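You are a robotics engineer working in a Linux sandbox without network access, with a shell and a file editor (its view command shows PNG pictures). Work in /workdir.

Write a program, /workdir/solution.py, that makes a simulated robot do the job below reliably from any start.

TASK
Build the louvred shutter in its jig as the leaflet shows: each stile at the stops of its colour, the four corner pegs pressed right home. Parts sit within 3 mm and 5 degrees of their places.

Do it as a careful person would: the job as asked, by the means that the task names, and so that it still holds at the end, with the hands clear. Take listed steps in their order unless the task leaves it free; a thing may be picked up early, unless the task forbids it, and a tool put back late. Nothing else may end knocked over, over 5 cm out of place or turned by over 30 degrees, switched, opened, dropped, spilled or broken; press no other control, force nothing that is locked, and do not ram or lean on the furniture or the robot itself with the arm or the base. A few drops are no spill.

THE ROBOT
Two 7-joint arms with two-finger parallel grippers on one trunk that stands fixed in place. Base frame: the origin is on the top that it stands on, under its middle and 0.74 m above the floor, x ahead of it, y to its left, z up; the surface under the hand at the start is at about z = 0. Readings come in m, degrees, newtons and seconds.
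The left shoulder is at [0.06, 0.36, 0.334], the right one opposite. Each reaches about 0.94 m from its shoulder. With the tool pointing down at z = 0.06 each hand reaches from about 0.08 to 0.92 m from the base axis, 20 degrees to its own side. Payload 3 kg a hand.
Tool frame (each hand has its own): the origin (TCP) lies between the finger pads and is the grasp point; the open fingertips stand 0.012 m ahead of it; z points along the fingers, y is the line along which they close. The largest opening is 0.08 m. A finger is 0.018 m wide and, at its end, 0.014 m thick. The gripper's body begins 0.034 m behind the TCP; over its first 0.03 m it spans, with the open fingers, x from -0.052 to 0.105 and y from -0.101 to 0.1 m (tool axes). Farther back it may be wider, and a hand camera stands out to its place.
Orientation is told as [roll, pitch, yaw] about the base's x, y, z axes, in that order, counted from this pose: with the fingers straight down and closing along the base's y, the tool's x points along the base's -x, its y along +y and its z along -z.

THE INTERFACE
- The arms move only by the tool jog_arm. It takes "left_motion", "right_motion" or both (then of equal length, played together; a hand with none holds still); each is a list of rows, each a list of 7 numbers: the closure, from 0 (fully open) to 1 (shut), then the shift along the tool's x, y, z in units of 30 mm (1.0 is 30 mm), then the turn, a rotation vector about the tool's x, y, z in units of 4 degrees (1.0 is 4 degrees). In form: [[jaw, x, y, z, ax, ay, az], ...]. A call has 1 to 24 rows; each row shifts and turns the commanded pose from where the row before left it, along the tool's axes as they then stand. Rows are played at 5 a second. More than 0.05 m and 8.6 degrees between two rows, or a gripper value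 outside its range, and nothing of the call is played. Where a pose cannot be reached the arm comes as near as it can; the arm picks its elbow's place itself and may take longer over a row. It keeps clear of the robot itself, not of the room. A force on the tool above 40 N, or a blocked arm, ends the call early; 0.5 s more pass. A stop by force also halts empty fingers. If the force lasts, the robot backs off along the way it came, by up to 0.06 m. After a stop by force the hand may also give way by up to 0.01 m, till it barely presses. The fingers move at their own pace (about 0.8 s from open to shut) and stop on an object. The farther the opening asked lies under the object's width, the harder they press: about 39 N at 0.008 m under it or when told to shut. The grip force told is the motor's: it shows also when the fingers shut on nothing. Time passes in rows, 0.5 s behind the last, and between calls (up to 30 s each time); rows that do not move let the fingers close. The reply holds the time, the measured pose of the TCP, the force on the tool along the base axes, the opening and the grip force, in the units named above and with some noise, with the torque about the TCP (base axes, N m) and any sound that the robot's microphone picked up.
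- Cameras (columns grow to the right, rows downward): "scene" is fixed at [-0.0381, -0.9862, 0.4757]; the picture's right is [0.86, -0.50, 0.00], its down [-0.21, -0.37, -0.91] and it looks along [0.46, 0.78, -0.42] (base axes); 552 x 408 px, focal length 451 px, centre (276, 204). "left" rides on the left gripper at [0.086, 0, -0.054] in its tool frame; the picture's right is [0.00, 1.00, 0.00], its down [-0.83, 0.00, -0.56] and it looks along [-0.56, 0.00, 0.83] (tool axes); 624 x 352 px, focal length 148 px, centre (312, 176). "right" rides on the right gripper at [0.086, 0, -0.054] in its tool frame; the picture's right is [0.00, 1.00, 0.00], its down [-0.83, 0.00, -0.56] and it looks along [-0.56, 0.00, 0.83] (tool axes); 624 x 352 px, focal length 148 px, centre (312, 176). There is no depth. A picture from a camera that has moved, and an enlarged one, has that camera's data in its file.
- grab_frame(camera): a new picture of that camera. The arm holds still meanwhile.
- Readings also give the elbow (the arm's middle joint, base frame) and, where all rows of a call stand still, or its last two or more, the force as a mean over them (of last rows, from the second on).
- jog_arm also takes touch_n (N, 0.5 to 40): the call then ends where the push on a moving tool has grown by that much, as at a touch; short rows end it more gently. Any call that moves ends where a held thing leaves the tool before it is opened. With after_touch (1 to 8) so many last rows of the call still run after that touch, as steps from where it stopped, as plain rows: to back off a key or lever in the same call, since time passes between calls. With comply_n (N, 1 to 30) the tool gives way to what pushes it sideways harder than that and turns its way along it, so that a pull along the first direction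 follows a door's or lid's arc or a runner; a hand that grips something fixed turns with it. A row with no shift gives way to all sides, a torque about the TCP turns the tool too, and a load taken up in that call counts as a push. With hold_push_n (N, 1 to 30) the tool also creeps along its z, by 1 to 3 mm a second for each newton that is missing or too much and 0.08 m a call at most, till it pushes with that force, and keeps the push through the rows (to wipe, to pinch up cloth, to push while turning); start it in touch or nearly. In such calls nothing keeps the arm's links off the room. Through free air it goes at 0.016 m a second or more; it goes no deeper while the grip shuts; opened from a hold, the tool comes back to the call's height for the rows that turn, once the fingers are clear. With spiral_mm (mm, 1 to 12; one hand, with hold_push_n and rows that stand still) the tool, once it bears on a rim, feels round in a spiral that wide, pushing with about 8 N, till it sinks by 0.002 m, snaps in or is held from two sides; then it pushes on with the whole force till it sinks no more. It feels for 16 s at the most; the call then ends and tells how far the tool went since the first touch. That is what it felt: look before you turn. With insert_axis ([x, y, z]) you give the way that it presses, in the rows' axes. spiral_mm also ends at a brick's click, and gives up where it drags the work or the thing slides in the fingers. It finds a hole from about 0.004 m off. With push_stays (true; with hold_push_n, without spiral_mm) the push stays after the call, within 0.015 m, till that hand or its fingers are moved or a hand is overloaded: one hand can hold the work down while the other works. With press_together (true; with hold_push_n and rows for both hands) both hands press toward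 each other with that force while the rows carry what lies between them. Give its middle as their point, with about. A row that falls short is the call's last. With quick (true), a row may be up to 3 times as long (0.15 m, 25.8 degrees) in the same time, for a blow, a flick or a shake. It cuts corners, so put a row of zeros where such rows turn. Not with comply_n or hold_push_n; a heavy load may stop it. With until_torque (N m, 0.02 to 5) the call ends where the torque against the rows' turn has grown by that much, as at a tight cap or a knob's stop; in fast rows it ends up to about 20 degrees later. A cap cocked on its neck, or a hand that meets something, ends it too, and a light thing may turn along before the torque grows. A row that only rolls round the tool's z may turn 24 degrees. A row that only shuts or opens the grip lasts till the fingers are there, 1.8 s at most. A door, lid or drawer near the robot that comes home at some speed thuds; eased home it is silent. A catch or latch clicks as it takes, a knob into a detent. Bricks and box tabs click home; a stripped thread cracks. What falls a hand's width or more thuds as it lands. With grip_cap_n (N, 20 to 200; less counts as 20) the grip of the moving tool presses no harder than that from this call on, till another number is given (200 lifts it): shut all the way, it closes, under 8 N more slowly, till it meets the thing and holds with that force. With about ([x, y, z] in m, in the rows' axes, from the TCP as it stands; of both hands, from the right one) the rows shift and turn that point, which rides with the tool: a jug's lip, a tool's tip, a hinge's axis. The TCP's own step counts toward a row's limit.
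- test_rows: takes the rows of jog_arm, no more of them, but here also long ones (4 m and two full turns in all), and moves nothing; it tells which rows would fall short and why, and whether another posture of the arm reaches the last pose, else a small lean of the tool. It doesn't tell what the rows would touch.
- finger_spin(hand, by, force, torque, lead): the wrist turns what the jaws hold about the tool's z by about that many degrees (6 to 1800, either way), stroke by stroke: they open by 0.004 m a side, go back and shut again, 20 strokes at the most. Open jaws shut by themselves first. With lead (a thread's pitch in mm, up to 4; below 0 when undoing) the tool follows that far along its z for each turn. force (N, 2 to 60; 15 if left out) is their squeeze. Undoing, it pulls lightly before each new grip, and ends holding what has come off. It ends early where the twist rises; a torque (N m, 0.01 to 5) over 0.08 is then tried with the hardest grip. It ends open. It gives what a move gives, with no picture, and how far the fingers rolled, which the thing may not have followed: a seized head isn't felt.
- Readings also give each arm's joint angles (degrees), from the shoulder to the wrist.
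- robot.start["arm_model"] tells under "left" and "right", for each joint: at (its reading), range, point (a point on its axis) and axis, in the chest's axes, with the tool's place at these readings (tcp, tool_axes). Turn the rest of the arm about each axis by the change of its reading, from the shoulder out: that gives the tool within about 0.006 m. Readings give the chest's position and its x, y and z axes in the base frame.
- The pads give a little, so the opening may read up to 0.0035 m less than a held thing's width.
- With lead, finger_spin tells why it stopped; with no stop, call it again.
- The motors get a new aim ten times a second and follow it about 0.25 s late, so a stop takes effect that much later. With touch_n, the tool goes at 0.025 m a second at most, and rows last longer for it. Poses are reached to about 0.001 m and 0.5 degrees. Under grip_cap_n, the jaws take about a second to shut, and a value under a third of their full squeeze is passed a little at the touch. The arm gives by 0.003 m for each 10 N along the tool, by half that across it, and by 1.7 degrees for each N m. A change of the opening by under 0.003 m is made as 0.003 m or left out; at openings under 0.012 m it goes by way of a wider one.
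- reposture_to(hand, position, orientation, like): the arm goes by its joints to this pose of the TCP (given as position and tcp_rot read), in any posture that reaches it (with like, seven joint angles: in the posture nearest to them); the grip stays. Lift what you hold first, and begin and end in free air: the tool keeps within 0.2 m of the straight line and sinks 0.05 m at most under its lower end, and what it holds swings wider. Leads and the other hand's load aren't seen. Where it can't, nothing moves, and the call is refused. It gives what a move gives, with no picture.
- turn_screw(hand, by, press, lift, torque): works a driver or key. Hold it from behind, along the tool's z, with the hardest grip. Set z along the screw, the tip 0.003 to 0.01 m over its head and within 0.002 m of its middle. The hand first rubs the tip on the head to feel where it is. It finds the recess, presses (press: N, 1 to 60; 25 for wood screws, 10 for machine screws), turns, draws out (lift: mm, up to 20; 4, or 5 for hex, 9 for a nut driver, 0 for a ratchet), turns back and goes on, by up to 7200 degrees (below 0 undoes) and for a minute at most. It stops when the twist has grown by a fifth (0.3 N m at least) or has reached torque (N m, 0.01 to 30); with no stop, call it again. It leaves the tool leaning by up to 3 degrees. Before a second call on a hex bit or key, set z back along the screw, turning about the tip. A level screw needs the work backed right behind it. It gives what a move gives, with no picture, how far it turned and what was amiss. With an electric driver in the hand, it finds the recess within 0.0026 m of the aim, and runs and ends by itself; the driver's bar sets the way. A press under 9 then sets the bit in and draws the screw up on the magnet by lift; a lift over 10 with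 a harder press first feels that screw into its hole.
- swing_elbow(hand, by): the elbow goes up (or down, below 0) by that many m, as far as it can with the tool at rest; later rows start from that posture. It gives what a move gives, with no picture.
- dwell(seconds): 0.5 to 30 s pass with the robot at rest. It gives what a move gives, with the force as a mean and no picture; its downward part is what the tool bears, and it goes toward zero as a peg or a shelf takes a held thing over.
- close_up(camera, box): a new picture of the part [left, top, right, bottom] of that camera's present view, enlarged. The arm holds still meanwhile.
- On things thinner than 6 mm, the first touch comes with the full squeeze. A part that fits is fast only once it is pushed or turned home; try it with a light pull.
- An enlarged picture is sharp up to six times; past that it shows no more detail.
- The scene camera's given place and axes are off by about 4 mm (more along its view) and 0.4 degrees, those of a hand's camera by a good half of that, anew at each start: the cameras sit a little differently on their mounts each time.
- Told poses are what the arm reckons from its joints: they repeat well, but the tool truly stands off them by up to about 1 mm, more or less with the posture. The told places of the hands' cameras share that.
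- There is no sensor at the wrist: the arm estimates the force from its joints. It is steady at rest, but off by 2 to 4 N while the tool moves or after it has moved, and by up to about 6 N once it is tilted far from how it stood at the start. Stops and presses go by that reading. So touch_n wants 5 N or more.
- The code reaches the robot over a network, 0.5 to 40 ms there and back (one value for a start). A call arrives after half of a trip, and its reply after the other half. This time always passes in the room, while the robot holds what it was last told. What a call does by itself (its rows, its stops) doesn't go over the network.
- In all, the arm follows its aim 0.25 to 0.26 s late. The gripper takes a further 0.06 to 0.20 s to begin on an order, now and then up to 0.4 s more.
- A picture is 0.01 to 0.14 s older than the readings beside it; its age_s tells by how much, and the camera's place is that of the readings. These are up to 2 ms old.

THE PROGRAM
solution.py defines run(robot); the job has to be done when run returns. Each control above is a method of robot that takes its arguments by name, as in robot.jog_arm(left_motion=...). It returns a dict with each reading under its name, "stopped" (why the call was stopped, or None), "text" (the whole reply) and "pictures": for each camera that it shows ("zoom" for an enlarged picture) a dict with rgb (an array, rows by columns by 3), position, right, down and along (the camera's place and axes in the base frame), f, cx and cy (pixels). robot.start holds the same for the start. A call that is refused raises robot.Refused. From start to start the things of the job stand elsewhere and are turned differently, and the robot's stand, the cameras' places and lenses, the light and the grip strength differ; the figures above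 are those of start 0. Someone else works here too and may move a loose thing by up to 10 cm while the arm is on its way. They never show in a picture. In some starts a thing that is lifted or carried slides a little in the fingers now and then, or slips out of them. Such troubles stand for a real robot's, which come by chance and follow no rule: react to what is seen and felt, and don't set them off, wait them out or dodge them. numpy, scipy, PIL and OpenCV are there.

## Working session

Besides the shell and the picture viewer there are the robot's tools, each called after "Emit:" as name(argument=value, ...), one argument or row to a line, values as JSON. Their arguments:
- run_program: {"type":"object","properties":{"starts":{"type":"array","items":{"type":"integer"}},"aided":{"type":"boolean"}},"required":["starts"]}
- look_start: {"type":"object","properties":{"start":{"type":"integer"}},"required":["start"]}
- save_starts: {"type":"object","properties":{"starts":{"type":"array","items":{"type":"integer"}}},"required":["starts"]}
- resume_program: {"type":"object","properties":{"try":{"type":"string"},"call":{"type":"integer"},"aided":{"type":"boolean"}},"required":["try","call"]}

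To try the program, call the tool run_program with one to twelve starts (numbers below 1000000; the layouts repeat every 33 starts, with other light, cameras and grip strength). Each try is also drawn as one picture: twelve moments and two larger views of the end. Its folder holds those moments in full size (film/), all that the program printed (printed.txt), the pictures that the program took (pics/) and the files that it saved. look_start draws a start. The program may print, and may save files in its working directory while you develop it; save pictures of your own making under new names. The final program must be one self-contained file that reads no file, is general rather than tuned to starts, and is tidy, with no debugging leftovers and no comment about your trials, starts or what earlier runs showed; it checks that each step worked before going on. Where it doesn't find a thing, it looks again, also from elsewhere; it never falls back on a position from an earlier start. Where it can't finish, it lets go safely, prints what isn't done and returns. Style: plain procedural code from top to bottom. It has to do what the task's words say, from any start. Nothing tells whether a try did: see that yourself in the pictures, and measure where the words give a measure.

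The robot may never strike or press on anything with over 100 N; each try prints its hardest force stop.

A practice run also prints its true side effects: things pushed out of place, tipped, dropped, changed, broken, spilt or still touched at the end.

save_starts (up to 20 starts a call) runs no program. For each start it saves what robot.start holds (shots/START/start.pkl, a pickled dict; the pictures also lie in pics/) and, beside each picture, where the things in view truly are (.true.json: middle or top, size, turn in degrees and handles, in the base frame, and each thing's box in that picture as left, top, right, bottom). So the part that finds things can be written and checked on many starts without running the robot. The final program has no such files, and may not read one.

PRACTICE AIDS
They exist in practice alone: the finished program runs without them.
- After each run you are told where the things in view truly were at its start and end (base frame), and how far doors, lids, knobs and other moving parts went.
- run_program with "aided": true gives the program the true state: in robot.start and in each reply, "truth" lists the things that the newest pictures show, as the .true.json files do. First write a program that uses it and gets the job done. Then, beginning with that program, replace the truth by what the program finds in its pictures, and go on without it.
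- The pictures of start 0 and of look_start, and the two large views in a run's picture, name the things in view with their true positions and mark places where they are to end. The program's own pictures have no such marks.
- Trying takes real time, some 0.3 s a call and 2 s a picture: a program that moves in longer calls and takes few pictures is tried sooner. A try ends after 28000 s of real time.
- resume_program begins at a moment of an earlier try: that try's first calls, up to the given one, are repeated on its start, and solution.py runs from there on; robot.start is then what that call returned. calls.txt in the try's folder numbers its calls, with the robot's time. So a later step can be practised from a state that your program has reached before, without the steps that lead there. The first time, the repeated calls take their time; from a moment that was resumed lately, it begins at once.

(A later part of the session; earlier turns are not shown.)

```bash
cd /workdir && cat src/70_job.py
```

```text
# ---------------------------------------------------------------- the job

def pictures_of(robot, hand, part):
    """Pictures of the part and a margin round it: of each half by itself, if it is long."""
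    hull = np.vstack([MODELS[part["kind"]]["hull"] + (x, 0, 0) for x in (-0.014, 0.014)])
    if part["kind"] == "peg":
        return [picture(robot, hand, apply(part["pose"], np.vstack([hull, hull[:, (1, 0, 2)]])), 5)]
    middle = apply(inverse(part["pose"]), tool_pose(hand)[:3, 3])[0].clip(-0.06, 0.06)
    return [picture(robot, hand, apply(part["pose"], hull[side * (hull[:, 0] - middle) > 0.015])) for side in (-1, 1)]


def track(views, part, spread, solids, pivots=(0,), slides=(0, -1, 1, -2, 2)):
    """Fit the part anew, also pivoted in the pads or further along its length. Tells whether it was recognised."""
    model, tool, best = model_of(part), views[0]["tool"], (None, 0.0)
    thin = part["kind"] in ("slat", "peg")
    reaches = (0.0025, 0.0015, 0.0007, 0.0005) if thin else (0.005, 0.003, 0.0015, 0.0007)
    for pivot, along in itertools.product(pivots, slides):
        if best[1] > (0.55 if pivot else 0.7):
            break
        guess = tool @ turn("y", pivot) @ inverse(tool) @ part["pose"] @ shift(along * 1.5 * reaches[0])
        best = max(best, fit(views, model, guess, spread, reaches, solids), key=lambda item: item[1])
    if best[1] > 0.45:
        part["pose"] = best[0]
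    return best[1] > 0.45


def grasp(robot, hand, goal, up, flat):
    """Lower the open fingers to the goal, for a flat thing till they touch, and shut them. Tells whether they hold."""
    if move(robot, hand, shift(*up * 0.021) @ goal, 0.005, touch_n=12):
        return False
    settle(robot, hand, shift(*up * 0.021) @ goal, 2)
    if flat:
        move(robot, hand, shift(*up * -0.003) @ goal, 0.0015, touch_n=6)
    else:
        move(robot, hand, goal, 0.005, touch_n=12)
    if apart(tool_pose(hand), goal)[0] < 0.004:
        set_jaws(robot, hand, 0.0)
    return holds(hand)


def pick(robot, hand, part, grip):
    """Take the part from where it lies, or from the other hand, and lift it. Tells whether the hand holds it."""
    make_room(robot, hand)
    unwind(robot, hand)
    SPAN[hand] = span(part, grip)
    JAWS[hand] = SPAN[hand] + 0.012
    pose, up = between_pads(part)
    if travel(robot, hand, shift(*up * max(0.035, 0.07 - (pose @ grip)[2, 3])) @ pose @ grip):
        BLOCKED.append(pose @ grip)
        return False
    thin = part["kind"] in ("slat", "peg")
    spread = (0.005, 0.005, 0.0002, 3, 3, 2) if thin and not part["fallen"] else (0.01, 0.01, 0.0005, 0.2, 0.2, 3)
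    if not track(pictures_of(robot, hand, part), part, turned_spread(spread, part["lie"]), screens(part)):
        return False
    pose, up = between_pads(part)
    if not grasp(robot, hand, pose @ grip, up, thin and part["lie"] is not UPRIGHT):
        BLOCKED.append(pose @ grip)
        return False
    giver, part["hand"], part["held"] = part["hand"], hand, inverse(tool_pose(hand)) @ pose
    part["held"][1, 3] -= (part["held"] @ middle_of(part["kind"]))[1, 3]
    if giver:
        let_go(robot, giver)
    move(robot, hand, shift(*up * (0.05 if part["fallen"] else 0.05 - pose[2, 3])) @ AIM[hand], 0.008)
    part["pose"] = tool_pose(hand) @ part["held"]
    make_room(robot, hand)
    return holds(hand)


def turned_spread(spread, axes):
    """A spread that is given along other axes, which stand so in the model's frame."""
    return (np.reshape(spread, (2, 3)) @ np.abs(axes[:3, :3].T)).ravel()


def sight_load(robot, hand, part):
    """Measure how the part sits in the fingers; gives the pictures, or None."""
    part["pose"] = tool_pose(hand) @ part["held"]
    views = pictures_of(robot, hand, part)
    spread = turned_spread((0.01, 0.001, 0.005, 0.5, 5, 0.5), part["lie"])
    if part["kind"] == "peg":
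        spread = (0.004, 0.004, 0.005, 5, 5, 0)
    guesses = dict(slides=(0,)) if model_of(part) is MODELS["slat"] else dict(pivots=(0, -5, 5, -10, 10))
    if not holds(hand) or not track(views, part, spread, surroundings(part), **guesses):
        return None
    part["held"] = inverse(tool_pose(hand)) @ part["pose"]
    return views


def true_seat(hand, kind, seat, views):
    """The seat in the base frame: for a slat or a peg, as the pictures show its grooves or its hole."""
    seat = JIG[hand] @ seat
    if kind not in HOSTS:
        outward = (seat[:3, 3] - JIG[hand][:3, 3]) * (1, 1, 0)
        return shift(*(outward / np.linalg.norm(outward) * 0.0003)) @ seat
    marks = []
    for host in PARTS:
        if host["seat"] is not None and host["kind"] in HOSTS[kind]:
            model, nominal = MODELS[host["kind"]], JIG[hand] @ SEATS[host["seat"]][1]
            along, across, _ = apply(inverse(nominal), seat[:3, 3])
            if abs(across) < 0.15:
                pose, backing = fit(views, model, nominal, (0.001, 0.001, 0.0005, 0.1, 0.05, 0.1),
                                    (0.0015, 0.001, 0.0005), surroundings(host))
                marks.append([apply(p, (along, 0, model["size"][2])) for p in (nominal, pose if backing > 0.4 else nominal)])
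    before, after = np.array(marks).transpose(1, 0, 2)
    spin = np.cross(before[-1] - before[0], after[-1] - after[0]) / 0.194 ** 2
    return nudged(seat, np.r_[(after - before).mean(0), spin])


def feel_round(robot, hand, part, pressed):
    """Rub the lightly pressed part to all sides. Gives the sideways shift that frees it from what it met."""
    def feel(*places):
        play(robot, hand, [pressed @ shift(*place) @ inverse(part["held"]) for place in places for _ in range(2)])
        return (inverse(pressed) @ tool_pose(hand) @ part["held"])[:3, 3]

    free = np.zeros(3)
    for axis, stroke in enumerate(0.002 * np.eye(3)[:2]):
        high, low = feel(free + stroke, free - stroke, free + stroke)[axis], feel(free - stroke)[axis]
        free[axis] = np.median([0, low + 0.0005, high - 0.0005]) if high - low > 0.001 else (low + high) / 2
    feel(free)
    return shift(*free)


def lower(robot, hand, part, goal, depth, enough):
    """Feed the part along the goal's z, feeling round where it catches. Tells whether it came within enough."""
    shorts = [1.0, 1.0]
    for _ in range(7):
        move(robot, hand, goal @ shift(z=depth) @ inverse(part["held"]), 0.003, touch_n=8)
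        shorts.append((inverse(goal) @ tool_pose(hand) @ part["held"])[2, 3])
        if shorts[-1] < enough or shorts[-1] > shorts[-3] - 0.001 or not holds(hand):
            break
        goal = goal @ feel_round(robot, hand, part, goal @ shift(z=shorts[-1] - 0.0015))
    return shorts[-1] < enough and holds(hand)


def touch_off(robot, hand, start, direction):
    """Edge the tool from the start in this direction till it moves no further. Gives how far it came."""
    came = [-1.0]
    for asked in np.arange(0.0012, 0.0062, 0.0007):
        play(robot, hand, [shift(*direction * asked) @ start] * 2)
        came.append((tool_pose(hand)[:3, 3] - start[:3, 3]) @ direction)
        if came[-1] < min(came[-2] + 0.0003, asked - 0.001):
            break
    return came[-1]


def dip_in(robot, hand, part, goal, outward):
    """Dip one end of a stile or rail between the stops, feel for its stop and level it there. Gives the goal as felt.

    A stile goes in a little inward of its seat and feels for the stops at its side just above the jig's floor.
    """
    length, run_in, stile = MODELS[part["kind"]]["size"][0], FEEDS[part["kind"]][0], "stile" in part["kind"]
    dip = run_in - 0.0015 - length * np.sin(np.radians(DIP_TILT))

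    def tool(end, along, height, tilt):
        heel = shift(end * length / 2, 0, 0.056 - run_in)
        return (shift(*-outward * INSET * stile) @ shift(z=height) @ goal @ shift(end * (along - INSET))
                @ heel @ turn("y", end * tilt) @ inverse(part["held"] @ heel))

    end = 1 if reachable(hand, tool(1, 0, dip, DIP_TILT)) else -1
    settle(robot, hand, tool(end, 0, run_in, DIP_TILT), 1)
    if move(robot, hand, tool(end, 0, dip, DIP_TILT), 0.003, touch_n=8):
        return goal
    stop = touch_off(robot, hand, AIM[hand], end * goal[:3, 0])
    move(robot, hand, tool(end, stop + 0.0002, dip, 0), 0.002, touch_n=8)
    settle(robot, hand, tool(end, stop - PLAY, dip, 0), 2)
    felt = goal @ shift(end * (stop - PLAY - INSET))
    if stile and not move(robot, hand, tool(end, stop - PLAY, 0.009, 0), 0.003, touch_n=8):
        felt = shift(*outward * (touch_off(robot, hand, AIM[hand], outward) - INSET - 0.0002)) @ felt
        move(robot, hand, shift(z=0.009) @ felt @ inverse(part["held"]))
    return felt


def place(robot, hand, part, seat, way):
    """Carry the held part to its seat and feed it in. Tells whether it got there."""
    kind = part["kind"]
    run_in, depth, enough = FEEDS[kind]
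    goal = entry(kind, JIG[hand] @ seat) @ way
    hover = shift(z=run_in + (0.015 if kind in HOSTS else 0.035))
    if travel(robot, hand, goal @ hover @ inverse(part["held"]), part):
        return False
    for _ in range(3):
        views = sight_load(robot, hand, part)
        if not views and holds(hand) and not travel(robot, hand, shift(*AIM[hand][:2, 0] * -0.025) @ AIM[hand], part):
            views = sight_load(robot, hand, part)
        if not views:
            return False
        goal = entry(kind, true_seat(hand, kind, seat, views)) @ way
        outward = np.sign(seat[0, 3]) * JIG[hand][:3, 0]
        if "stile" in kind or kind == "rail":
            goal = dip_in(robot, hand, part, goal, outward)
        else:
            settle(robot, hand, goal @ shift(z=run_in) @ inverse(part["held"]))
        if lower(robot, hand, part, goal, depth, enough):
            if "stile" in kind:
                move(robot, hand, shift(*outward * 0.0012) @ AIM[hand])
            let_go(robot, hand)
            return True
        move(robot, hand, goal @ hover @ inverse(part["held"]), 0.004)
    return False


def let_go(robot, hand):
    if not JAWS[hand]:
        set_jaws(robot, hand, min(WIDE, max(0.013, NOW[hand + "_opening"] + 0.007)))
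    move(robot, hand, AIM[hand] @ shift(z=-0.04), 0.008)


def put_back(robot, hand, part, pose):
    """Set the held part down in this pose or, if there is no way to it, right where it is."""
    if not travel(robot, hand, shift(z=0.08) @ pose @ inverse(part["held"]), part):
        settle(robot, hand, AIM[hand], 2)
    if holds(hand):
        move(robot, hand, shift(z=0.012 - AIM[hand][2, 3]) @ AIM[hand], 0.003, touch_n=8)


def press_peg(robot, hand, seat):
    """Press the peg with the shut fingers, firmly and straight. Tells whether it sank to its full depth."""
    top = apply(JIG[hand] @ seat, (0, 0, 0.06))
    poses = [pointing(top, polar(hand, shift(*top))[1], pitch) @ shift(z=-0.012) for pitch in (0, 6, 12)]
    home = next((pose for pose in poses if reachable(hand, shift(z=0.04) @ pose)), poses[-1])
    unwind(robot, hand)
    JAWS[hand] = 0.0
    if travel(robot, hand, shift(z=0.04) @ home):
        return False
    settle(robot, hand, shift(z=0.025) @ home, 1)
    idle = np.array(NOW[hand + "_force"])
    if move(robot, hand, shift(z=-0.005) @ home, 0.002, touch_n=8):
        for _ in range(16):
            push = NOW[hand + "_force"] - idle
            height = tool_pose(hand)[2, 3] - home[2, 3]
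            if push[2] > (27 if height < 0.0015 else 34) or height < -0.003:
                break
            step = np.r_[0.00007 * push[:2], -np.clip((31 - push[2]) * 0.0003, 0.001, 0.003)]
            if play(robot, hand, [shift(*(step * share)) @ AIM[hand] for share in (0.5, 1, 1, 1)]):
                break
    height = tool_pose(hand)[2, 3] - home[2, 3]
    move(robot, hand, shift(z=0.04) @ home, 0.008)
    return -0.003 < height < 0.0018


def sits(robot, hand, part, seat):
    """Look at the part in the jig and tell whether it is in its seat."""
    kind, nominal = part["kind"], JIG[hand] @ seat
    middle = (0, 0, MODELS[kind]["size"][2] / 2)
    model, spread = ("louvre", (0, 0, 0.005, 0, 3, 0)) if kind == "slat" else (kind, (0.003, 0.003, 0.005, 2, 2, 2))
    JAWS[hand] = WIDE
    for yaw, pitch in ((0, 34), (50, 22), (-30, 22), (90, 34)):
        part["pose"] = nominal
        if look_from(robot, hand, apply(nominal, middle), 0.2, -yaw * SIDE[hand], pitch):
            views = pictures_of(robot, hand, part)
            goal = true_seat(hand, kind, seat, views)
            pose, backing = fit(views, MODELS[model], goal, spread, (0.003, 0.0015, 0.0007), surroundings(part))
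            distance, angle = apart(pose @ shift(*middle), goal @ shift(*middle))
            if backing > 0.5 and distance < 0.0028 and angle < 2.5:
                return True
    return False


def slide(robot, part, seat):
    """Draw a part that no hand can take to a freer place, with the shut fingertips pressed onto it."""
    way, solids = sliding_way(part, seat) or [], surroundings(part) + RACKS
    length, _, height = np.abs(MODELS[part["kind"]]["size"] @ part["lie"][:3, :3])
    best = (None, None, [])
    for pitch, offset, yaw, hand in itertools.product((0, 15, 30, 40), (0, -0.3, 0.3, -0.42, 0.42), range(0, 360, 30), SIDE):
        touch = pointing((offset * length, 0, height / 2 + 0.005 * np.sin(np.radians(pitch))), yaw, pitch) @ shift(z=-0.012)
        poses = list(itertools.takewhile(
            lambda pose: reachable(hand, pose) and reachable(hand, shift(z=0.06) @ pose)
            and clearance(apply(pose, hand_points(0)), solids) > 0.003, (pose @ touch for pose in way)))
        best = max(best, (hand, touch, poses), key=lambda option: len(option[2]))
    hand, touch, poses = best
    if len(poses) < 2:
        return False
    make_room(robot, hand)
    unwind(robot, hand)
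    JAWS[hand] = 0.0
    if travel(robot, hand, shift(z=0.06) @ poses[0]):
        return False
    settle(robot, hand, AIM[hand], 2)
    if move(robot, hand, shift(z=-0.006) @ poses[0], 0.003, touch_n=6):
        push = shift(z=AIM[hand][2, 3] - poses[0][2, 3] - 0.0035)
        play(robot, hand, [push @ pose for pose in poses[:1] * 2 + poses + poses[-1:] * 2], touch_n=25)
        part["pose"] = tool_pose(hand) @ inverse(way[0] @ touch) @ part["pose"]
    move(robot, hand, shift(z=0.06) @ AIM[hand], 0.008)
    part["fallen"] = True
    search(robot, part)
    return True


def bring(robot, part, seat, choice, home):
    """Take the part to its seat, from hand to hand if it lies on its side. After a mishap both hands let go."""
    hand, grip, way = choice
    origin, lie = part["pose"], part["lie"]
    held = pick(robot, hand, part, grip)
    if held and lie is not UPRIGHT:
        held = not travel(robot, hand, way @ grip, part) and sight_load(robot, hand, part)
        offered = held_out(part, hand, tool_pose(hand) @ part["held"], tool_pose(hand))
        origin = origin @ inverse(part["held"]) @ offered["held"]
        choice = held and choose_grip(offered, seat)
        part.update(offered)
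        hand, grip, way = choice or (hand, grip, way)
        held = choice and pick(robot, hand, part, grip)
        origin = home if held else origin
    if held and place(robot, hand, part, seat, way):
        part.update(hand=None, fallen=True, pose=JIG[hand] @ seat)
        return hand
    if hand != part["hand"]:
        let_go(robot, hand)
    if part["hand"]:
        hand = part["hand"]
        if holds(hand):
            put_back(robot, hand, part, origin)
        part.update(hand=None, fallen=True, pose=tool_pose(hand) @ part["held"])
        let_go(robot, hand)
    return None


def install(robot, number):
    """Bring a part to this seat, beginning anew after each mishap. Tells whether it sits there."""
    kind, seat = SEATS[number]
    home = None
    BLOCKED.clear()
    for _ in range(16):
        loose = sorted((part for part in PARTS if part["kind"] == kind and part["seat"] is None),
                       key=lambda part: (not part["fallen"], apart(part["pose"], JIG["left"])[0]))
        choices = ((part, choose_grip(part, seat)) for part in loose)
        part, choice = next((pair for pair in choices if pair[1]), (None, None))
        if part is None:
            if not (any(slide(robot, part, seat) for part in loose if not racked(part)) or BLOCKED or comb(robot, kind)):
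                return False
            BLOCKED.clear()
            continue
        home, lost = part["pose"] if home is None else home, missing(kind)
        hand = bring(robot, part, seat, choice, home)
        if hand and (any(press_peg(robot, hand, seat) for _ in range(3)) if kind == "peg" else sits(robot, hand, part, seat)):
            part["seat"] = number
            return True
        search(robot, part)
        if hand and missing(kind) > lost and not comb(robot, kind):
            return False
    return False


def run(robot):
    wake(robot)
    trouble, done = find_everything(robot), 0
    while not trouble and done < len(SEATS):
        if install(robot, done):
            done += 1
        else:
            trouble = f"a {SEATS[done][0]} couldn't be brought into its seat"
    for hand in SIDE:
        park(robot, hand)
    if trouble:
        print(f"Not done: {trouble}. Still to go in:", ", ".join(kind for kind, _ in SEATS[done:]))
    else:
        print("The shutter is built.")
```

```bash
cd /workdir && cat src/40_motion.py src/50_planning.py
```

```text
# ---------------------------------------------------------------- moving and looking

def note(reply):
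    NOW.update({name: value for name, value in reply.items() if name != "pictures"})
    return reply


def tool_pose(hand):
    return shift(*NOW[hand + "_position"]) @ turn("xyz", NOW[hand + "_tcp_rot"]) @ DOWN


def pointing(place, yaw=0.0, pitch=0.0):
    return shift(*place) @ turn("z", yaw) @ turn("y", pitch) @ DOWN


def eased(count):
    """Shares of a way that starts and ends gently, with no step over 1 / count."""
    if count <= 1:
        return [1.0]
    steps = np.r_[0.3, 0.7, np.ones(max(0, int(np.ceil(count)) - 2)), 0.7, 0.3]
    return np.cumsum(steps) / steps.sum()


def straight(start, end, step):
    distance, angle = apart(start, end)
    change = difference(start, end)
    return [nudged(start, change * share) for share in eased(max(distance / step, angle / min(7.0, 600 * step)))]


def play(robot, hand, poses, **options):
    """Take the tool through these poses, one to a row. Gives why it was stopped, or None."""
    for first in range(0, len(poses), 24):
        rows = []
        for pose in poses[first:first + 24]:
            step = inverse(AIM[hand]) @ pose
            spin = Rotation.from_matrix(step[:3, :3]).as_rotvec(degrees=True)
            rows.append(np.r_[1 - JAWS[hand] / WIDE, step[:3, 3] / 0.03, spin / 4].tolist())
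            AIM[hand] = pose
        try:
            stopped = note(robot.jog_arm(**{hand + "_motion": rows}, **options))["stopped"]
        except robot.Refused:
            stopped = "refused"
        distance, angle = apart(AIM[hand], tool_pose(hand))
        if stopped or distance > 0.005 + 0.0006 * np.linalg.norm(NOW[hand + "_force"]) or angle > 3:
            AIM[hand] = tool_pose(hand)
            return stopped or "the arm fell short"
    return None


def move(robot, hand, goal, step=0.03, **options):
    return play(robot, hand, straight(AIM[hand], goal, step) + [goal] * 2, **options)


def settle(robot, hand, goal, tries=4):
    """Trim away what the arm falls short of the goal in free air."""
    move(robot, hand, goal, 0.01)
    for _ in range(tries):
        distance, angle = apart(tool_pose(hand), goal)
        if distance < 0.00045 and angle < 0.3 or distance > 0.005:
            break
        AIM[hand] = nudged(goal, 0.8 * difference(goal, tool_pose(hand)))
        move(robot, hand, goal)
    return apart(tool_pose(hand), goal)[0] < 0.002


def set_jaws(robot, hand, opening):
    """Open or shut the fingers; a stop by force halts them, so they are told again."""
    JAWS[hand] = opening
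    for _ in range(3):
        if not play(robot, hand, [AIM[hand]] * 4):
            break


def holds(hand):
    return not JAWS[hand] and -0.004 < NOW[hand + "_opening"] - SPAN.get(hand, WIDE) < 0.002


def picture(robot, hand, points=None, most=6.0):
    """A picture from this hand, enlarged so that it just holds the given points of the base frame."""
    box = [0, 0, 624, 352]
    if points is not None:
        local = apply(inverse(tool_pose(hand) @ LENS[hand]["mount"] @ MOUNT[hand]), np.atleast_2d(points))
        spots = pixels(LENS[hand], local).clip(0, (624, 352))
        low, high = spots.min(0) - 3, spots.max(0) + 3
        half = np.array([312, 176]) * np.clip(((high - low) / (624, 352)).max(), 1 / most, 1)
        middle = ((low + high) / 2).clip(half, (624, 352) - half)
        box = np.round(np.r_[middle - half, middle + half]).astype(int).tolist()
    shot = note(robot.close_up(camera=hand, box=box))["pictures"]["zoom"]
    return as_view(hand, shot)


def as_view(hand, shot):
    told = shift(*shot["position"])
    told[:3, :3] = Rotation.from_matrix(np.c_[shot["right"], shot["down"], shot["along"]]).as_matrix()
    return dict(hand=hand, told=told, f=shot["f"], centre=np.array([shot["cx"], shot["cy"]]) - 0.5,
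                image=cv2.GaussianBlur(np.float32(shot["rgb"] * GAIN.get(hand, 1)), (0, 0), 0.7),
                tool=tool_pose(hand), opening=NOW[hand + "_opening"])


def wake(robot):
    note(robot.start)
    for hand in ("left", "right"):
        view = as_view(hand, robot.grab_frame(camera=hand)["pictures"][hand])
        LENS[hand] = dict(f=view["f"], centre=view["centre"], mount=inverse(view["tool"]) @ view["told"])
        white = np.median(view["image"][315:345, 200:420], axis=(0, 1))
        GAIN[hand] = white.mean() / white
        AIM[hand], JAWS[hand], MOUNT[hand] = tool_pose(hand), WIDE, np.eye(4)


# ---------------------------------------------------------------- keeping clear and within reach

def hand_points(opening):
    """Points on the outside of the fingers, the gripper, its camera and the wrist, in the tool's frame."""
    half = opening / 2
    points = [(x, half + y, z) for y in (0.001, 0.0145) for x, z in ((0.006, 0.012), (0.009, 0.009), (0.009, -0.007))]
    points += [(0.011, half + 0.02, -0.018), (0.011, half + 0.026, -0.03)]
    points += [(0.016, y, -0.036) for y in np.linspace(0, 0.092, 9)]
    points += [(0.016, 0.098, -0.04), (0.018, 0.101, -0.047), (0.02, 0.101, -0.07), (0.02, 0.104, -0.12)]
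    points = [(a * x, b * y, z) for x, y, z in points for a in (-1, 1) for b in (-1, 1)]
    points += [(x, y, z) for y in (-0.02, 0, 0.02)
               for x, z in ((-0.052, -0.046), (-0.052, -0.085), (0.074, -0.058), (0.09, -0.048), (0.107, -0.068))]
    points += [(radius * np.cos(a), radius * np.sin(a), z) for a in np.arange(8) * np.pi / 4
               for radius, z in ((0.09, -0.13), (0.06, -0.2), (0.06, -0.29))]
    return np.array(points)


def hand_solids(tool, opening):
    solids = gripper_solids(opening, 0)[1:]
    solids += [block((-0.021, -0.104, -0.12), (0.021, 0.104, -0.036)),
               block((-0.052, -0.02, -0.09), (0.107, 0.02, -0.046)),
               block((-0.075, -0.075, -0.3), (0.075, 0.075, -0.1))]
    return placed(solids, tool)


def giver_solids(part):
    """The hand that holds the part, if any does."""
    if not part["hand"]:
        return []
    grip = inverse(part["held"])
    return hand_solids(part["pose"] @ grip, span(part, grip))


def solids_of(parts):
    return [solid for part in parts for solid in placed(MODELS[part["kind"]]["solids"], part["pose"])]


def surroundings(*without):
    return FIXED + solids_of(part for part in PARTS if not any(part is other for other in without))


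def polar(hand, pose):
    """Radius, bearing and height of the tool about the shoulder, its unwrapped yaw, and its lean."""
    x, y, _ = pose[:3, 3] - SHOULDER[hand]
    bearing = np.degrees(np.arctan2(y, x))
    upright = pose @ DOWN
    yaw = np.degrees(np.arctan2(upright[1, 0] - upright[0, 1], upright[0, 0] + upright[1, 1]))
    middle = bearing - 45 * SIDE[hand]
    yaw = middle + (yaw - middle + 180) % 360 - 180
    lean = Rotation.from_matrix((turn("z", -yaw) @ upright)[:3, :3]).as_rotvec()
    return np.r_[np.hypot(x, y), bearing, pose[2, 3], yaw, lean]


def from_polar(hand, place):
    radius, bearing, z, yaw = place[:4]
    x, y = SHOULDER[hand][:2] + radius * np.array([np.cos(np.radians(bearing)), np.sin(np.radians(bearing))])
    return twist([x, y, z, 0, 0, np.radians(yaw)]) @ twist(np.r_[0, 0, 0, place[4:]]) @ DOWN


def reachable(hand, pose):
    """Whether the arm takes this pose with its elbow up: not folded, not stretched, clear of the post between the arms."""
    inward = SHOULDER[hand] - apply(pose, (0, 0, -0.207))
    toward = inward * (1, 1, 0) - pose[:3, 2] * (pose[:2, 2] @ inward[:2])
    span = np.linalg.norm(inward - 0.088 * toward / np.linalg.norm(toward))
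    _, bearing, _, yaw = polar(hand, pose)[:4]
    across = inward[1] * SIDE[hand]
    return 0.224 < span < 0.69 and abs(yaw - bearing + 45 * SIDE[hand]) < 152 and (across < 0.25 or -inward[0] > 0.23 * across)


def route(hand, start, goal, step, swing, rise, bulge, window):
    """A way round the shoulder: raised, bulged outward, swinging and turning within windows of its length."""
    first, last = polar(hand, start), polar(hand, goal)
    shares = np.linspace(0, 1, 61)
    places = first + shares[:, None] * (last - first)
    places[:, 3:] = first[3:] + ramp(shares, *window)[:, None] * (last - first)[3:]
    places[:, 1] = first[1] + ramp(shares, *swing) * (last - first)[1]
    places[:, 0] += bulge * np.sin(np.pi * shares)
    if rise is not None:
        places[:, 2] = max(first[2], last[2]) + rise
        places = np.vstack([first, places, last])
    change = np.diff(places, axis=0)
    distance = np.linalg.norm(change[:, :3] * [1, np.radians(places[:, 0].max()), 1], axis=1)
    angle = np.hypot(change[:, 3], np.degrees(np.linalg.norm(change[:, 4:], axis=1)))
    rows = np.r_[0, np.cumsum(np.maximum(distance / step, angle / (190 * step)) + 1e-9)]
    return [from_polar(hand, [np.interp(share * rows[-1], rows, column) for column in places.T])
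            for share in eased(rows[-1])]


def travel(robot, hand, goal, load=None):
    """Take the hand, and the part that it carries, to the goal by a free way. Gives why it failed, or None."""
    points, step = hand_points(max(JAWS[hand], NOW[hand + "_opening"])), 0.04
    if load:
        points, step = np.vstack([points, apply(load["held"], MODELS[load["kind"]]["hull"])]), 0.025
    solids = surroundings(load) + hand_solids(tool_pose(OTHER[hand]), NOW[OTHER[hand] + "_opening"])
    wanted = min([0.012] + [clearance(apply(pose, points), solids) - 0.001 for pose in (AIM[hand], goal)])
    best, room = None, min(0.002, wanted)
    windows = ((0, 1), (0, 0.6), (0.4, 1))
    for manner in itertools.product(windows, (None, 0, 0.03, 0.08, 0.16), (0, 0.04, -0.05, 0.08, -0.11), windows):
        poses = route(hand, AIM[hand], goal, step, *manner)
        gap = clearance(np.vstack([apply(pose, points) for pose in poses]), solids)
        if gap >= room and all(reachable(hand, pose) for pose in poses[2:-2]):
            best, room = poses, gap
            if gap >= wanted:
                break
    if best is None:
        return "no free way"
    return play(robot, hand, best + [goal] * 2)


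def unwind(robot, hand):
    """Turn the upper arm back, in free air, once it has wound itself up."""
    if abs(NOW[hand + "_joint angles"][2]) > 30 and not travel(robot, hand, pointing((0.4, 0.36 * SIDE[hand], 0.2), 0, 15)):
        angles = np.multiply(NOW[hand + "_joint angles"], (0, 0, 0, 1, 0, 1, 0))
        with contextlib.suppress(robot.Refused):
            note(robot.reposture_to(hand=hand, position=NOW[hand + "_position"], orientation=NOW[hand + "_tcp_rot"],
                                    like=angles.tolist()))
        AIM[hand] = tool_pose(hand)


def park(robot, hand):
    goal = pointing((0.42, 0.52 * SIDE[hand], 0.32), 0, 15)
    if apart(AIM[hand], goal)[0] > 0.02:
        unwind(robot, hand)
        travel(robot, hand, goal)


def make_room(robot, hand):
    if not holds(OTHER[hand]):
        park(robot, OTHER[hand])


def viewpoints(hand, target, distance, yaws, pitches):
    """Those poses, with the hand's camera that far from the target and aimed at it, that are free and within reach."""
    poses = [pointing((0, 0, 0), yaw, pitch) for yaw in yaws for pitch in pitches]
    poses = [shift(*(target - apply(pose @ LENS[hand]["mount"], (0, 0, distance)))) @ pose for pose in poses]
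    return [pose for pose in poses
            if reachable(hand, pose) and clearance(apply(pose, hand_points(WIDE)), surroundings()) > 0.025]


def look_from(robot, hand, target, distance, yaw=0.0, pitch=34.0):
    """Point the hand's camera at the target from that far, at about that pitch. Tells whether it got there."""
    make_room(robot, hand)
    poses = viewpoints(hand, target, distance, [yaw], np.arange(pitch, -12, -6))
    return bool(poses) and not travel(robot, hand, poses[0])


def look_round(robot, hand, points, distance):
    """Pictures of these points from three sides that lie far apart."""
    def spanned(poses):
        a, b, c = [(pose @ LENS[hand]["mount"])[:3, 3] for pose in poses]
        return np.linalg.norm(np.cross(b - a, c - a))

    make_room(robot, hand)
    unwind(robot, hand)
    poses = viewpoints(hand, np.mean(points, 0), distance, range(-120, 121, 30), (6, 20, 34, 50))
    return [picture(robot, hand, points) for pose in max(itertools.combinations(poses, 3), key=spanned, default=poses)
            if not travel(robot, hand, pose)]


def middle_of(kind):
    return shift(z=MODELS[kind]["size"][2] / 2)


def between_pads(part):
    """The pose that the pads will give the part, rolled upright about its upper edge, and the way to lift it."""
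    if part["hand"]:
        return part["pose"], part["pose"][:3, 2]
    height = np.abs(MODELS[part["kind"]]["size"] @ part["lie"][:3, 2])
    top = part["pose"] @ middle_of(part["kind"]) @ part["lie"] @ shift(z=max(0.0, height / 2 - 0.004))
    roll, pitch, yaw = Rotation.from_matrix(top[:3, :3]).as_euler("xyz", degrees=True)
    level = shift(*top[:3, 3]) @ turn("xyz", (np.clip(roll, -15, 15) * (abs(roll) > 8), pitch * part["fallen"], yaw))
    return level @ inverse(top) @ part["pose"], level[:3, 2]


def meetings(hand, kind, grip):
    """Poses in which this hand can hold out a part that it has taken by its side, with its top toward the other hand."""
    poses, slant = [], np.eye(4)
    for top in (1, -1) if MODELS[kind]["period"] == 180 else (1,):
        rotation, _ = Rotation.align_vectors([(0, SIDE[hand], 1), (0, -SIDE[hand], 1)], [-grip[:3, 2], (0, 0, top)])
        slant[:3, :3] = rotation.as_matrix()
        poses += [shift(0.38, 0, 0.2) @ turn("z", swing) @ turn("y", 20) @ slant @ inverse(middle_of(kind))
                  for swing in (0, -30, 30)]
    return poses


def held_out(part, hand, pose, tool):
    """The part, in this pose and in that hand, as the other hand finds it: with its top free."""
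    part = dict(part, hand=hand, **topmost(part["kind"], pose, [UPRIGHT]))
    return dict(part, held=inverse(tool) @ part["pose"])


def choose_grip(part, seat):
    """The hand, the tool's pose in the part's frame and the part's turn in its seat; None if nothing fits.

    For a part that lies on its side, the pose in which it is to be handed over stands for the turn.
    """
    kind, tipped = part["kind"], part["lie"] is not UPRIGHT
    height, offsets = (SIDE_GRIPS if tipped else GRIPS)[kind]
    frame = middle_of(kind) @ part["lie"] if tipped else UPRIGHT
    yaws = range(0, 360, 30) if kind == "peg" and not tipped else (0, 180)
    pose, up = between_pads(part)
    options = []
    for hand, offset, yaw, pitch in itertools.product(SIDE, offsets, yaws, (0, 6, 12, 18, 22, 26, 30, -6, -12, -17)):
        grip = frame @ pointing((offset, 0, height + 0.004 * np.sin(np.radians(abs(pitch)))), yaw, pitch)
        taking = pose @ grip
        if hand == part["hand"] or not all(reachable(hand, shift(*(up * rise)) @ taking) for rise in (0, 0.04, 0.08)):
            continue
        for way in meetings(hand, kind, grip) if tipped else MODELS[kind]["turns"]:
            giving = way @ grip if tipped else entry(kind, JIG[hand] @ seat) @ way @ grip
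            if all(reachable(hand, shift(z=rise) @ giving) for rise in (0, 0.06)):
                rolls = [abs(place[3] - place[1] + 30 * SIDE[hand]) for place in (polar(hand, taking), polar(hand, giving))]
                cost = (abs(offset) / 0.02 + max(pitch / 15, -pitch / 6) + (rolls[0] + 1.5 * rolls[1]) / 120
                        + 10 * polar(hand, taking)[0] + (3 * abs(way[0, 2] + giving[0, 2]) if tipped else 40 * abs(way[1, 2])))
                options.append((cost, hand, grip, way, taking, giving))
    solids, best, room = surroundings(part) + RACKS, None, -0.002
    beside = giver_solids(part)
    for _, hand, grip, way, taking, giving in sorted(options, key=lambda option: option[0]):
        gap = min(clearance(np.vstack([apply(tool, hand_points(span(part, grip) + spare)) + rise * np.array(away)
                                       for rise in (0.001, 0.012, 0.024)]), near)
                  for tool, spare, away, near in ((taking, 0.012, up, solids + beside), (giving, 0.007, (0, 0, 1), solids)))
        if gap < room + 0.0003 or any(np.less(apart(taking, other), (0.008, 8)).all() for other in BLOCKED):
            continue
        if not tipped or choose_grip(held_out(part, hand, way, giving), seat):
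            best, room = (hand, grip, way), gap
            if gap > (0.015 if beside else 0.002):
                break
    return best


def span(part, grip):
    return np.linalg.norm(grip[:3, 1] * MODELS[part["kind"]]["size"])


def sliding_way(part, seat):
    """The shortest row of poses through which the part can be slid to where a hand can take it, or None."""
    start = shift(*(part["pose"] @ middle_of(part["kind"]))[:3, 3]) @ turn("z", heading(part["pose"] @ part["lie"]))
    own = inverse(start) @ part["pose"]
    rim = apply(shift(z=0.004) @ own, MODELS[part["kind"]]["hull"])
    solids = [solid for solid in surroundings(part) + RACKS if clearance(start[None, :3, 3], [solid]) < 0.3]
    room = min(0.0, clearance(apply(start, rim), solids)) - 0.0005
    steps = [shift(x) @ turn("z", angle) for angle in (0, -4, 4) for x in (0.012, -0.012)] + [shift(y=y) for y in (0.006, -0.006)]
    ways, seen, tried = [[start]], set(), set()
    for way in itertools.islice(ways, 4000):
        for pose in [way[-1] @ step for step in steps]:
            place = np.array([pose[0, 3] / 0.006, pose[1, 3] / 0.006, heading(pose) / 8])
            cell, patch = tuple(place.round()), tuple((place / 4).round())
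            if cell in seen or abs(pose[1, 3]) > 0.58 or clearance(apply(pose, rim), solids) < room:
                continue
            seen.add(cell)
            ways.append(way + [pose])
            if patch not in tried and all(choose_grip(dict(part, pose=end @ own), seat) for end in ways[-1][-3::2]):
                return ways[-1]
            tried.add(patch)
    return None


def entry(kind, seat):
    """Where a part is let go: a slat steeply in the mouths of its grooves, anything else in its seat."""
    if kind != "slat":
        return seat
    return seat @ shift(z=GROOVE_LENGTH - 0.0055) @ turn("x", SLAT_TILT - GROOVE_SLANT) @ shift(z=-0.003)
```

```bash
cd /workdir && cat dev/o.sh dev/g.sh dev/build.sh dev/mkres.sh; ls dev; ls runs 2>/dev/null | tail -20; ls
```

```text
# sh dev/o.sh RUN from to [width]
awk -v a=$2 -v b=$3 '$1>=a && $1<=b' runs/$1/out.txt | grep -v "unwind" | sed -E 's/^([0-9]+) [0-9]+s +/\1 /; s/-0\.0/0/g; s/\.0\b//g; s/stopped in row/row/; s/\((left|right) hand\)//; s/the force on the tool passed its limit/LIMIT/; s/\(the read.*//' | cut -c1-${4:-170}
sh dev/o.sh $1 $2 $3 175 | grep -v "settled\|>choose" | sed -E "s/ o [0-9.]+//; s/\{'touch_n': ([0-9]+)\}/t\1/; s/play . //; s/ +q\[.*//"
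cd /workdir; cat src/*.py > solution.py; [ "$1" = final ] || cat dev/hooks.py $@ >> solution.py; python3 dev/lint.py
# mkres.sh RUN CALL exp.py [more.py] : solution.py = src + hooks + state of RUN (parts as at CALL) + experiment (defines _run)
cd /workdir; python3 - "$1" "$2" > dev/_state.py <<'P'
import pickle,base64,sys
L=pickle.load(open(f'runs/{sys.argv[1]}/log.pkl','rb'));S=L['state']
S['PARTS']=L['views'][max(i for i in L['views'] if i<=int(sys.argv[2]))]['parts']
print('_STATE=%r'%base64.b64encode(pickle.dumps(S)))
P
shift; shift; sh dev/build.sh dev/res.py dev/_state.py $@
_state.py
base.py
build.sh
bundle.py
c.py
col.py
drop.py
e1.py
ed.py
fal.py
g.sh
hooks.py
inh.py
jig0.py
jig1.py
jig2.py
kin.py
lib0.py
lint.py
mkres.sh
mont.py
mounts.pkl
o.sh
parts1.py
parts2.py
refit.py
res.py
sf.py
show.py
sum.py
sum2.py
t1.py
t2.py
t3.py
tile.py
tr.py
wall.py
017_start20
018_start20
019_start17
019_start19
019_start22
019_start25
019_start5
019_start6
020_start10
020_start11
020_start17
020_start26
020_start31
020_start7
020_start8
020_start9
021_start26
021_start31
021_start8
021_start9
dev
pics
runs
shots
solution.py
src
src_v2
src_v3
start0
v
```

```bash
cd /workdir && python3 dev/sum2.py 021; sh dev/g.sh 021_start26 255 290
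```

```text
== runs/021_start26
  [0]@93 pickX@97 p c@127 c@128 c@134 c@140 c@146 c@170 OK
  [3]@246 p c@274 OK
  [11]@443 p c@464 OK
  [13]@500 p c@516 40N@526 OK
== runs/021_start31
  [0]@103 p c@128 c@129 c@135 c@141 OK
  [2]@191 p c@216 c@222 c@228 OK
  [3]@250 p c@279 OK
  [11]@478 p c@497 OK
== runs/021_start8
  [2]@160 p c@184 OK
  [12]@416 p c@436 OK
  [13]@447 p 40N@478 OK
  [16]@537 p c@554 OK
== runs/021_start9
  [3]@213 p c@239 OK
  [10]@384 p c@400 OK
  [11]@405 p c@427 OK
  [12]@438 p c@456 OK
NameError: name 'rests' is not defined

255 9 [584.7 -397.6 40.1 0 0 27.8] err (0 0.3 -0.2 0 0.1 -0.3) F [1.3, 1.7, -0.3] t12  
256 4 [584.7 -397.6 40.1 0 0 27.8] err (-0.1 0.3 -0.1 0 0.1 -0.3) F [1.9, 2, -0.1]   
257 11 [584.7 -397.6 90 0 0 27.8] err (0.2 0.7 -0.9 0 0.1 -0.4) F [2.1, -0.8, -6.2]   
257 <pick True
257 >place  right rail[584.9 -397 49.2 -0.1 0 27.7] [0 -150 12 0 0 0] [0 0 0 0 0 0]
259 37 [335.4 -119.8 128.1 0.1 0.1 0] err (1.5 1.7 -0.7 -0.2 0.4 -0.3) F [0.1, -1, -4]
261 fit#85 rail [260, 261] [336.2 -118.5 87.4 -0.2 0.4 0.1] d (-0.4 -0.3 -0.1 0 0 0.1) sup 0.96
261 >dip_in  right rail[336.2 -118.5 87.4 -0.2 0.4 0.1] [335.3 -120.1 12.2 0 0 0.2] [ 0.  0. -0.]
262 7 [334.7 -119.9 99.2 0 3.1 -0.1] err (1.5 2.2 -1.4 0.1 0 -0.1) F [0.6, -1.3, -3.2]   
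264 9 [334.7 -119.9 85.7 0 3.1 -0.1] err (-0.1 0.4 -0.2 -0.3 0.2 -0.1) F [1, -1.2, -3.8] t8  
264 >touch_off  right [334.7 -119.9 85.7 0 3.1 -0.1] [ 1.  0. -0.]
269 <touch_off 0.0021
270 8 [335.5 -119.9 79.7 0.1 0.1 -0.1] err (0 0.3 -0.1 -0.5 0.2 -0.1) F [-1.2, 2.1, -3.5] t8  
273 <dip_in [334.4 -120.1 12.2 0 0 0.2]
274 14 [334.8 -119.9 51.2 0.1 0.1 -0.1] err (-0.3 -0.3 0.8 -0.1 0 -0.1) F [0.8, -1.3, -5] t8 row 13 : TOUCH 
275 4 [334.5 -120.2 52 0 0.1 -0.2] err (0 0 0.1 0 0 0) F [0.4, -1, -2.6]   
276 9 [334.6 -120.2 92 0 0.1 -0.2] err (-0.2 0.8 -0.3 0 0 0) F [0.6, -0.3, -2.1]   
276 <place True
276 >sits  right rail[335.3 -119.8 12.2 0 0 0.2] [0 -150 12 0 0 0]
277 9 [375 -119.3 141.4 0 34 0] err (-0.1 0.4 0.1 -0.1 0.1 0.2) F [0.3, 1.4, -4.2]   
279 fit#86 rail [278, 279] [334.3 -120.6 11.9 -0.3 0.1 0.1] d (-1 -0.4 -0.3 -0.2 0 -0.1) sup 0.96
279 <sits True
279 <install True
279 >install  4
279 <choose_grip <right,[0 0 33.2 0 18 0],[0 0 0 0 0 0]>
279 >pick  right slat[288.9 -213.1 8.2 0 0 0.3] [0 0 33.2 0 18 0]
280 8 [288.9 -213.1 76.4 0 18 0.3] err (-0.1 0.1 -0.1 0 -0.2 0) F [-0.9, 1.8, -2.6]   
282 fit#87 slat [281, 282] [289.2 -213 8.2 -0.2 0.7 0.2] d (0.2 0.1 0.1 -0.2 0.7 0) sup 0.95
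283 7 [289.5 -212.9 62.5 0 18 0.2] err (-0.3 0.5 -0.6 0 -0.1 0.1) F [0.9, 1.2, 0] t12  
287 9 [289.5 -212.9 41.5 0 18 0.2] err (0 0.6 -0.4 0 -0.1 0.1) F [-1.5, 1.6, -1.4] t12  
288 4 [289.5 -212.9 41.5 0 18 0.2] err (0 0.6 -0.4 0 -0.1 0.1) F [-1.2, 1.5, -0.1]   
289 10 [289.5 -212.9 83.2 0 18 0.2] err (-0.5 0.1 0 0 -0.1 0.1) F [0.9, 0.9, -2]   
289 <pick True
289 >place  right slat[289 -212.8 50.3 0 0 0.2] [0 110.7 20.1 35 0 0] [0 0 0 0 0 0]
290 22 [334.4 104.2 97.6 21.9 16.7 6.9] err (-0.2 0.1 -0.2 0.1 0 -0.2) F [0.1, 1.8, -2.6]
```

```bash
cd /workdir && cat dev/hooks.py
```

```text
# ======== dev hooks
import pickle, time, os, traceback, warnings; warnings.simplefilter("ignore")
np.set_printoptions(precision=1, suppress=True, linewidth=200)
_F = open('out.txt', 'w'); _N = [0]; _D = [0]; _VIEWS = {}; _FITS = []
def _six(T): return '[' + ' '.join('%.1f' % v for v in np.r_[T[:3, 3] * 1000, Rotation.from_matrix(T[:3, :3]).as_euler('xyz', degrees=True)]) + ']'
def _d(A, B): return '(' + ' '.join('%.1f' % v for v in difference(A, B) * np.r_[[1000] * 3, [57.3] * 3]) + ')'
def _P(*a): print('%d %.0fs' % (_N[0], NOW.get('time_s', 0)), ' ' * _D[0], *a, file=_F, flush=True)
def _s(a):
    if isinstance(a, np.ndarray) and a.shape == (4, 4): return _six(a @ DOWN if a[2, 2] < -0.3 else a)
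    if isinstance(a, dict): return a['kind'] + _six(a['pose']) if 'kind' in a else 'v%s' % a.get('id')
    if isinstance(a, (tuple, list)): return '<' + ','.join(_s(x) for x in a[:6]) + '>'
    if isinstance(a, float): return '%.4f' % a
    return '' if isinstance(a, _R) else str(a)[:110]
class _R:
    def __init__(s, r): s._r = r; s.start = r.start; s.Refused = r.Refused
    def __getattr__(s, n):
        def f(**k):
            _N[0] += 1; r = getattr(s._r, n)(**k)
            for l in r['text'].split('\n'):
                if not l.startswith(('left', 'right', 'chest', 'time_s', 'taken', 'stopped in', 'truth', 'hardest press', 'stops so far')) and 'times; it has' not in l: _P('TEXT', l[:200])
            return r
        return f
def _wrap(name):
    f = globals()[name]
    def g(*a, **k):
        if name == 'choose_grip' and not any(a[0] is p for p in PARTS): return f(*a, **k)
        _P('>' + name, *[_s(x) for x in a]); _D[0] += 1
        try: r = f(*a, **k)
        finally: _D[0] -= 1
        _P('<' + name, _s(r), *([np.round(NOW[a[1] + '_joint angles'])] if name == 'unwind' else [])); return r
    globals()[name] = g
for _n in 'pick place unwind sits put_back choose_grip survey find_jig find_leaflet calibrate recover install inspect search press_peg spot_fallen dip_in touch_off slide comb'.split():
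    if _n in globals(): _wrap(_n)
_play = play
def play(robot, hand, poses, **o):
    r = _play(robot, hand, poses, **o)
    if len(poses) > 3 or r: _P('play', hand[0], len(poses), _six(poses[-1] @ DOWN), 'err', _d(poses[-1], tool_pose(hand)), 'F', NOW[hand + '_force'], 'o %.1f' % (NOW[hand + '_opening'] * 1000), o or '', (r or '').replace('the force on the tool changed by as much as was asked','TOUCH').split(';')[0][:90], 'q%s' % np.round(NOW[hand + '_joint angles']).astype(int) if len(poses) > 14 and not o else '')
    return r
_settle = settle
def settle(robot, hand, goal, *a):
    r = _settle(robot, hand, goal, *a); _P('settled', _d(goal, tool_pose(hand))); return r
_travel = travel
def travel(robot, hand, goal, *a, **k):
    r = _travel(robot, hand, goal, *a, **k)
    if r: _P('TRAVELFAIL', r, _s(goal))
    return r
_picture = picture
def picture(robot, hand, *a, **k):
    v = _picture(robot, hand, *a, **k); v['id'] = _N[0]
    _VIEWS[v['id']] = dict(v, image=cv2.imencode('.jpg', v['image'].clip(0, 255).astype(np.uint8), [1, 95])[1], parts=[dict(p) for p in PARTS], truth=NOW.get('truth')); return v
_fit = fit; _Q = [0]; _best_fit = best_fit
def best_fit(views, kind, guesses, reaches):
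    _Q[0] = 1; r = _best_fit(views, kind, guesses, reaches); _Q[0] = 0
    _P('fit#%d' % len(_FITS), 'BEST of', len(guesses), [v['id'] for v in views], _s(r))
    if r[0]: _FITS.append(([v['id'] for v in views], kind, None, None, reaches, [np.float32(s) for s in surroundings()], r[0]['pose']))
    return r
def fit(views, model, guess, spread, reaches, solids=(), **k):
    r = _fit(views, model, guess, spread, reaches, solids, **k)
    if _Q[0]: return r
    name = [n for n in MODELS if MODELS[n] is model][0]
    _P('fit#%d' % len(_FITS), name, [v['id'] for v in views], _six(r[0]), 'd', _d(guess, r[0]), 'sup %.2f' % r[1])
    _FITS.append(([v['id'] for v in views], name, guess, spread, reaches, [np.float32(s) for s in solids], r[0])); return r
_run = run
def run(robot):
    t = time.process_time()
    try: _run(_R(robot))
    except Exception: _P(traceback.format_exc()); raise
    finally:
        for h in JIG: _P('JIG', h, _six(JIG[h]), _six(MOUNT[h]))
        _P('END cpu %.0f' % (time.process_time() - t))
        pickle.dump(dict(views=_VIEWS, fits=_FITS, state={n: globals()[n] for n in 'LENS MOUNT GAIN SHOULDER JIG PARTS FIXED RACKS'.split()}), open('log.pkl', 'wb'))
```

```bash
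cd /workdir && sh dev/g.sh 021_start31 203 236; echo; sh dev/g.sh 021_start31 114 150
```

```text
204 34 [334.3 179.8 128.4 0.4 0 179.7] err (1 0.2 0.3 0.2 0.3 -0.2) F [1.4, -2.6, -0.9]
206 fit#43 rail [205, 206] [335.7 180.1 87.9 -0.2 -0.4 179.7] d (0.2 0.1 -0.4 0 0.1 -0.1) sup 0.80
206 >dip_in  right rail[335.7 180.1 87.9 -0.2 -0.4 179.7] [334.7 180 12.1 0 0 180] [ 0. -0. -0.]
207 7 [335 180 99.8 0.4 3.1 179.8] err (0.6 0.3 0.1 0 0.1 -0.2) F [-1.7, -0.6, -1.9]   
209 9 [335 180 86.3 0.4 3.1 179.8] err (0.6 -0.1 0.8 0 0.1 -0.2) F [-1.4, -1.4, -0.9] t8  
209 >touch_off  right [335 180 86.3 0.4 3.1 179.8] [-1.  0.  0.]
211 <touch_off 0.0006
212 8 [335.7 180 80.4 0.4 0.1 179.8] err (-1.5 0.1 1.7 0.2 -0.5 0) F [-5.2, -1.2, 2.5] t8  
215 <dip_in [337.1 180 12.1 0 0 180]
216 14 [336.4 180 51.9 0.4 0.1 179.8] err (-2.3 0.3 17.3 0.1 0.1 0.2) F [0, -1.4, -1] t8 row 7 : TOUCH 
217 6 [334.4 180 67.7 0.4 0.1 179.8] err (-0.5 0.3 1.3 0.2 0.1 0.2) F [-0.8, -2.2, 3]   
219 6 [333.9 178 67.7 0.4 0.1 179.8] err (-0.3 1 1.2 0.4 0 0.2) F [-1, 1.4, 3.4]   
222 10 [333.9 179.9 51.9 0.4 0.1 179.8] err (-0.2 0.2 17 0.1 0.1 0.2) F [0.1, -0.3, -1.3] t8 row 4 : TOUCH 
223 6 [331.9 179.9 67.4 0.4 0.1 179.8] err (1.4 -0.3 1.5 0.2 0 -0.1) F [2.7, -2.1, 3.1]   
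225 6 [333.3 177.9 67.4 0.4 0.1 179.8] err (0.3 1.1 1.8 0.4 -0.1 -0.1) F [2.6, 2.7, 1.9]   
228 10 [333.3 179.8 51.9 0.4 0.1 179.8] err (0.1 0 16.8 0.2 0 0) F [1.1, -1.4, -0.9] t8 row 4 : TOUCH 
229 20 [336.4 180 128.9 0.4 0.1 179.8] err (-0.6 0.1 0.7 0 -0.2 -0.3) F [0, -2.2, -1]
231 fit#44 rail [230, 231] [341 180 89.2 0.1 8.5 179.8] d (4.4 -0.1 0.4 -0.1 -8.3 0) sup 0.93
231 >dip_in  right rail[341 180 89.2 0.1 8.5 179.8] [334.7 180 12.1 0 0 180] [ 0. -0. -0.]
232 7 [336.5 180.1 99.9 0.4 -5.2 179.7] err (-0.5 0.1 0.4 0 0 -0.1) F [-0.9, -1.3, -1.8]   
234 9 [336.5 180.1 86.3 0.4 -5.2 179.7] err (0 -0.4 0.1 0 0 -0.1) F [0.1, -2.6, -1.6] t8  
234 >touch_off  right [336.5 180.1 86.3 0.4 -5.2 179.7] [-1.  0.  0.]

115 26 [431.7 30 129.2 -0.1 -0.4 -90.2] err (0.4 0.1 -0.1 0 -0.4 0.1) F [-0.6, 0.2, -2.4]
117 fit#37 blue stile [116, 117] [432.4 30.4 98.2 0.5 0 -89.9] d (0.1 -0.4 0 -0.1 -0.1 0.1) sup 0.83
117 >dip_in  left blue stile[432.4 30.4 98.2 0.5 0 -89.9] [432 30.9 12.3 0 0.1 -90.1] [ 1. -0. -0.]
118 7 [429.4 31.4 103.1 -0.3 2.8 -90.3] err (1 -0.1 -0.1 0 -0.3 -0.2) F [0.2, -1, -0.3]   
120 11 [429.4 31.4 83.8 -0.3 2.8 -90.3] err (-0.7 0.4 0.4 0 -0.2 0.3) F [-1.6, -1.4, -1.3] t8  
120 >touch_off  left [429.4 31.4 83.8 -0.3 2.8 -90.3] [-0. -1. -0.]
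123 <touch_off 0.0015
124 9 [429.4 31.3 75 -0.3 -0.2 -90.3] err (-0.2 -1.4 1.8 0.3 -0.1 0.1) F [-1.9, -4.7, -1.5] t8  
128 12 [429.4 32 52.3 -0.3 -0.2 -90.3] err (-0.2 0.8 14.4 -0.4 0.1 0) F [-1.7, -1.7, -2.1] t8 row 7 : TOUCH 
128 <dip_in [432 32.3 12.3 0 0.1 -90.1]
129 13 [431.9 32 42.3 -0.3 -0.2 -90.3] err (-2.3 1.9 24.2 -0.4 0.1 0) F [-1.3, -1.3, -2] t8 row 4 : TOUCH 
130 6 [432 30 65 -0.3 -0.2 -90.3] err (-0.4 0.3 0 -0.1 -0.1 0.1) F [-0.4, -2.5, -1.6]   
132 6 [434 32 65 -0.3 -0.2 -90.3] err (-1.6 -1.2 0.5 0.1 0 0.2) F [-3.5, -2.7, 0.9]   
135 12 [431.9 32 42.3 -0.3 -0.2 -90.3] err (0 -0.4 23.1 0.2 0 0) F [1, -1.6, -2.7] t8 row 4 : TOUCH 
136 6 [431.9 30 63.9 -0.3 -0.2 -90.3] err (0.1 0.4 0.4 -0.1 -0.1 0.1) F [-0.1, -0.1, 0.1]   
138 6 [433.9 30.9 63.9 -0.3 -0.2 -90.3] err (-1.4 -0.2 0.7 0 0 0.2) F [-3.3, -2.3, 1.1]   
141 12 [431.9 30.9 42.3 -0.3 -0.2 -90.3] err (-0.4 -0.5 22.2 -0.1 -0.2 0.1) F [0.2, -2.3, -0.9] t8 row 4 : TOUCH 
142 6 [431.9 28.9 63 -0.3 -0.2 -90.3] err (0.1 0.9 1 -0.2 -0.3 0.2) F [0.6, -2.5, 1.8]   
144 6 [433.9 29.9 63 -0.3 -0.2 -90.3] err (-1.8 -0.3 0.8 -0.1 -0.3 0.2) F [-3.8, -4, 2.5]   
147 11 [431.7 30 42.3 -0.3 -0.2 -90.3] err (-0.1 0.6 0 -0.2 -0.1 0.2) F [0.9, -0.6, 1] t8  
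149 4 [432.9 30 42.3 -0.3 -0.2 -90.3] err (-0.8 0.6 -0.2 0 0 0.2) F [1, -1.2, 0]   
150 9 [433.1 30.1 82.3 -0.3 -0.2 -90.3] err (-0.1 0.4 -1.3 -0.1 0 0.2) F [-1.1, 0.5, -4.4]   
150 <place True
150 >sits  left blue stile[431.7 30.9 12.3 0 0.1 -90.1] [97 0 12 0 0 -90]
```

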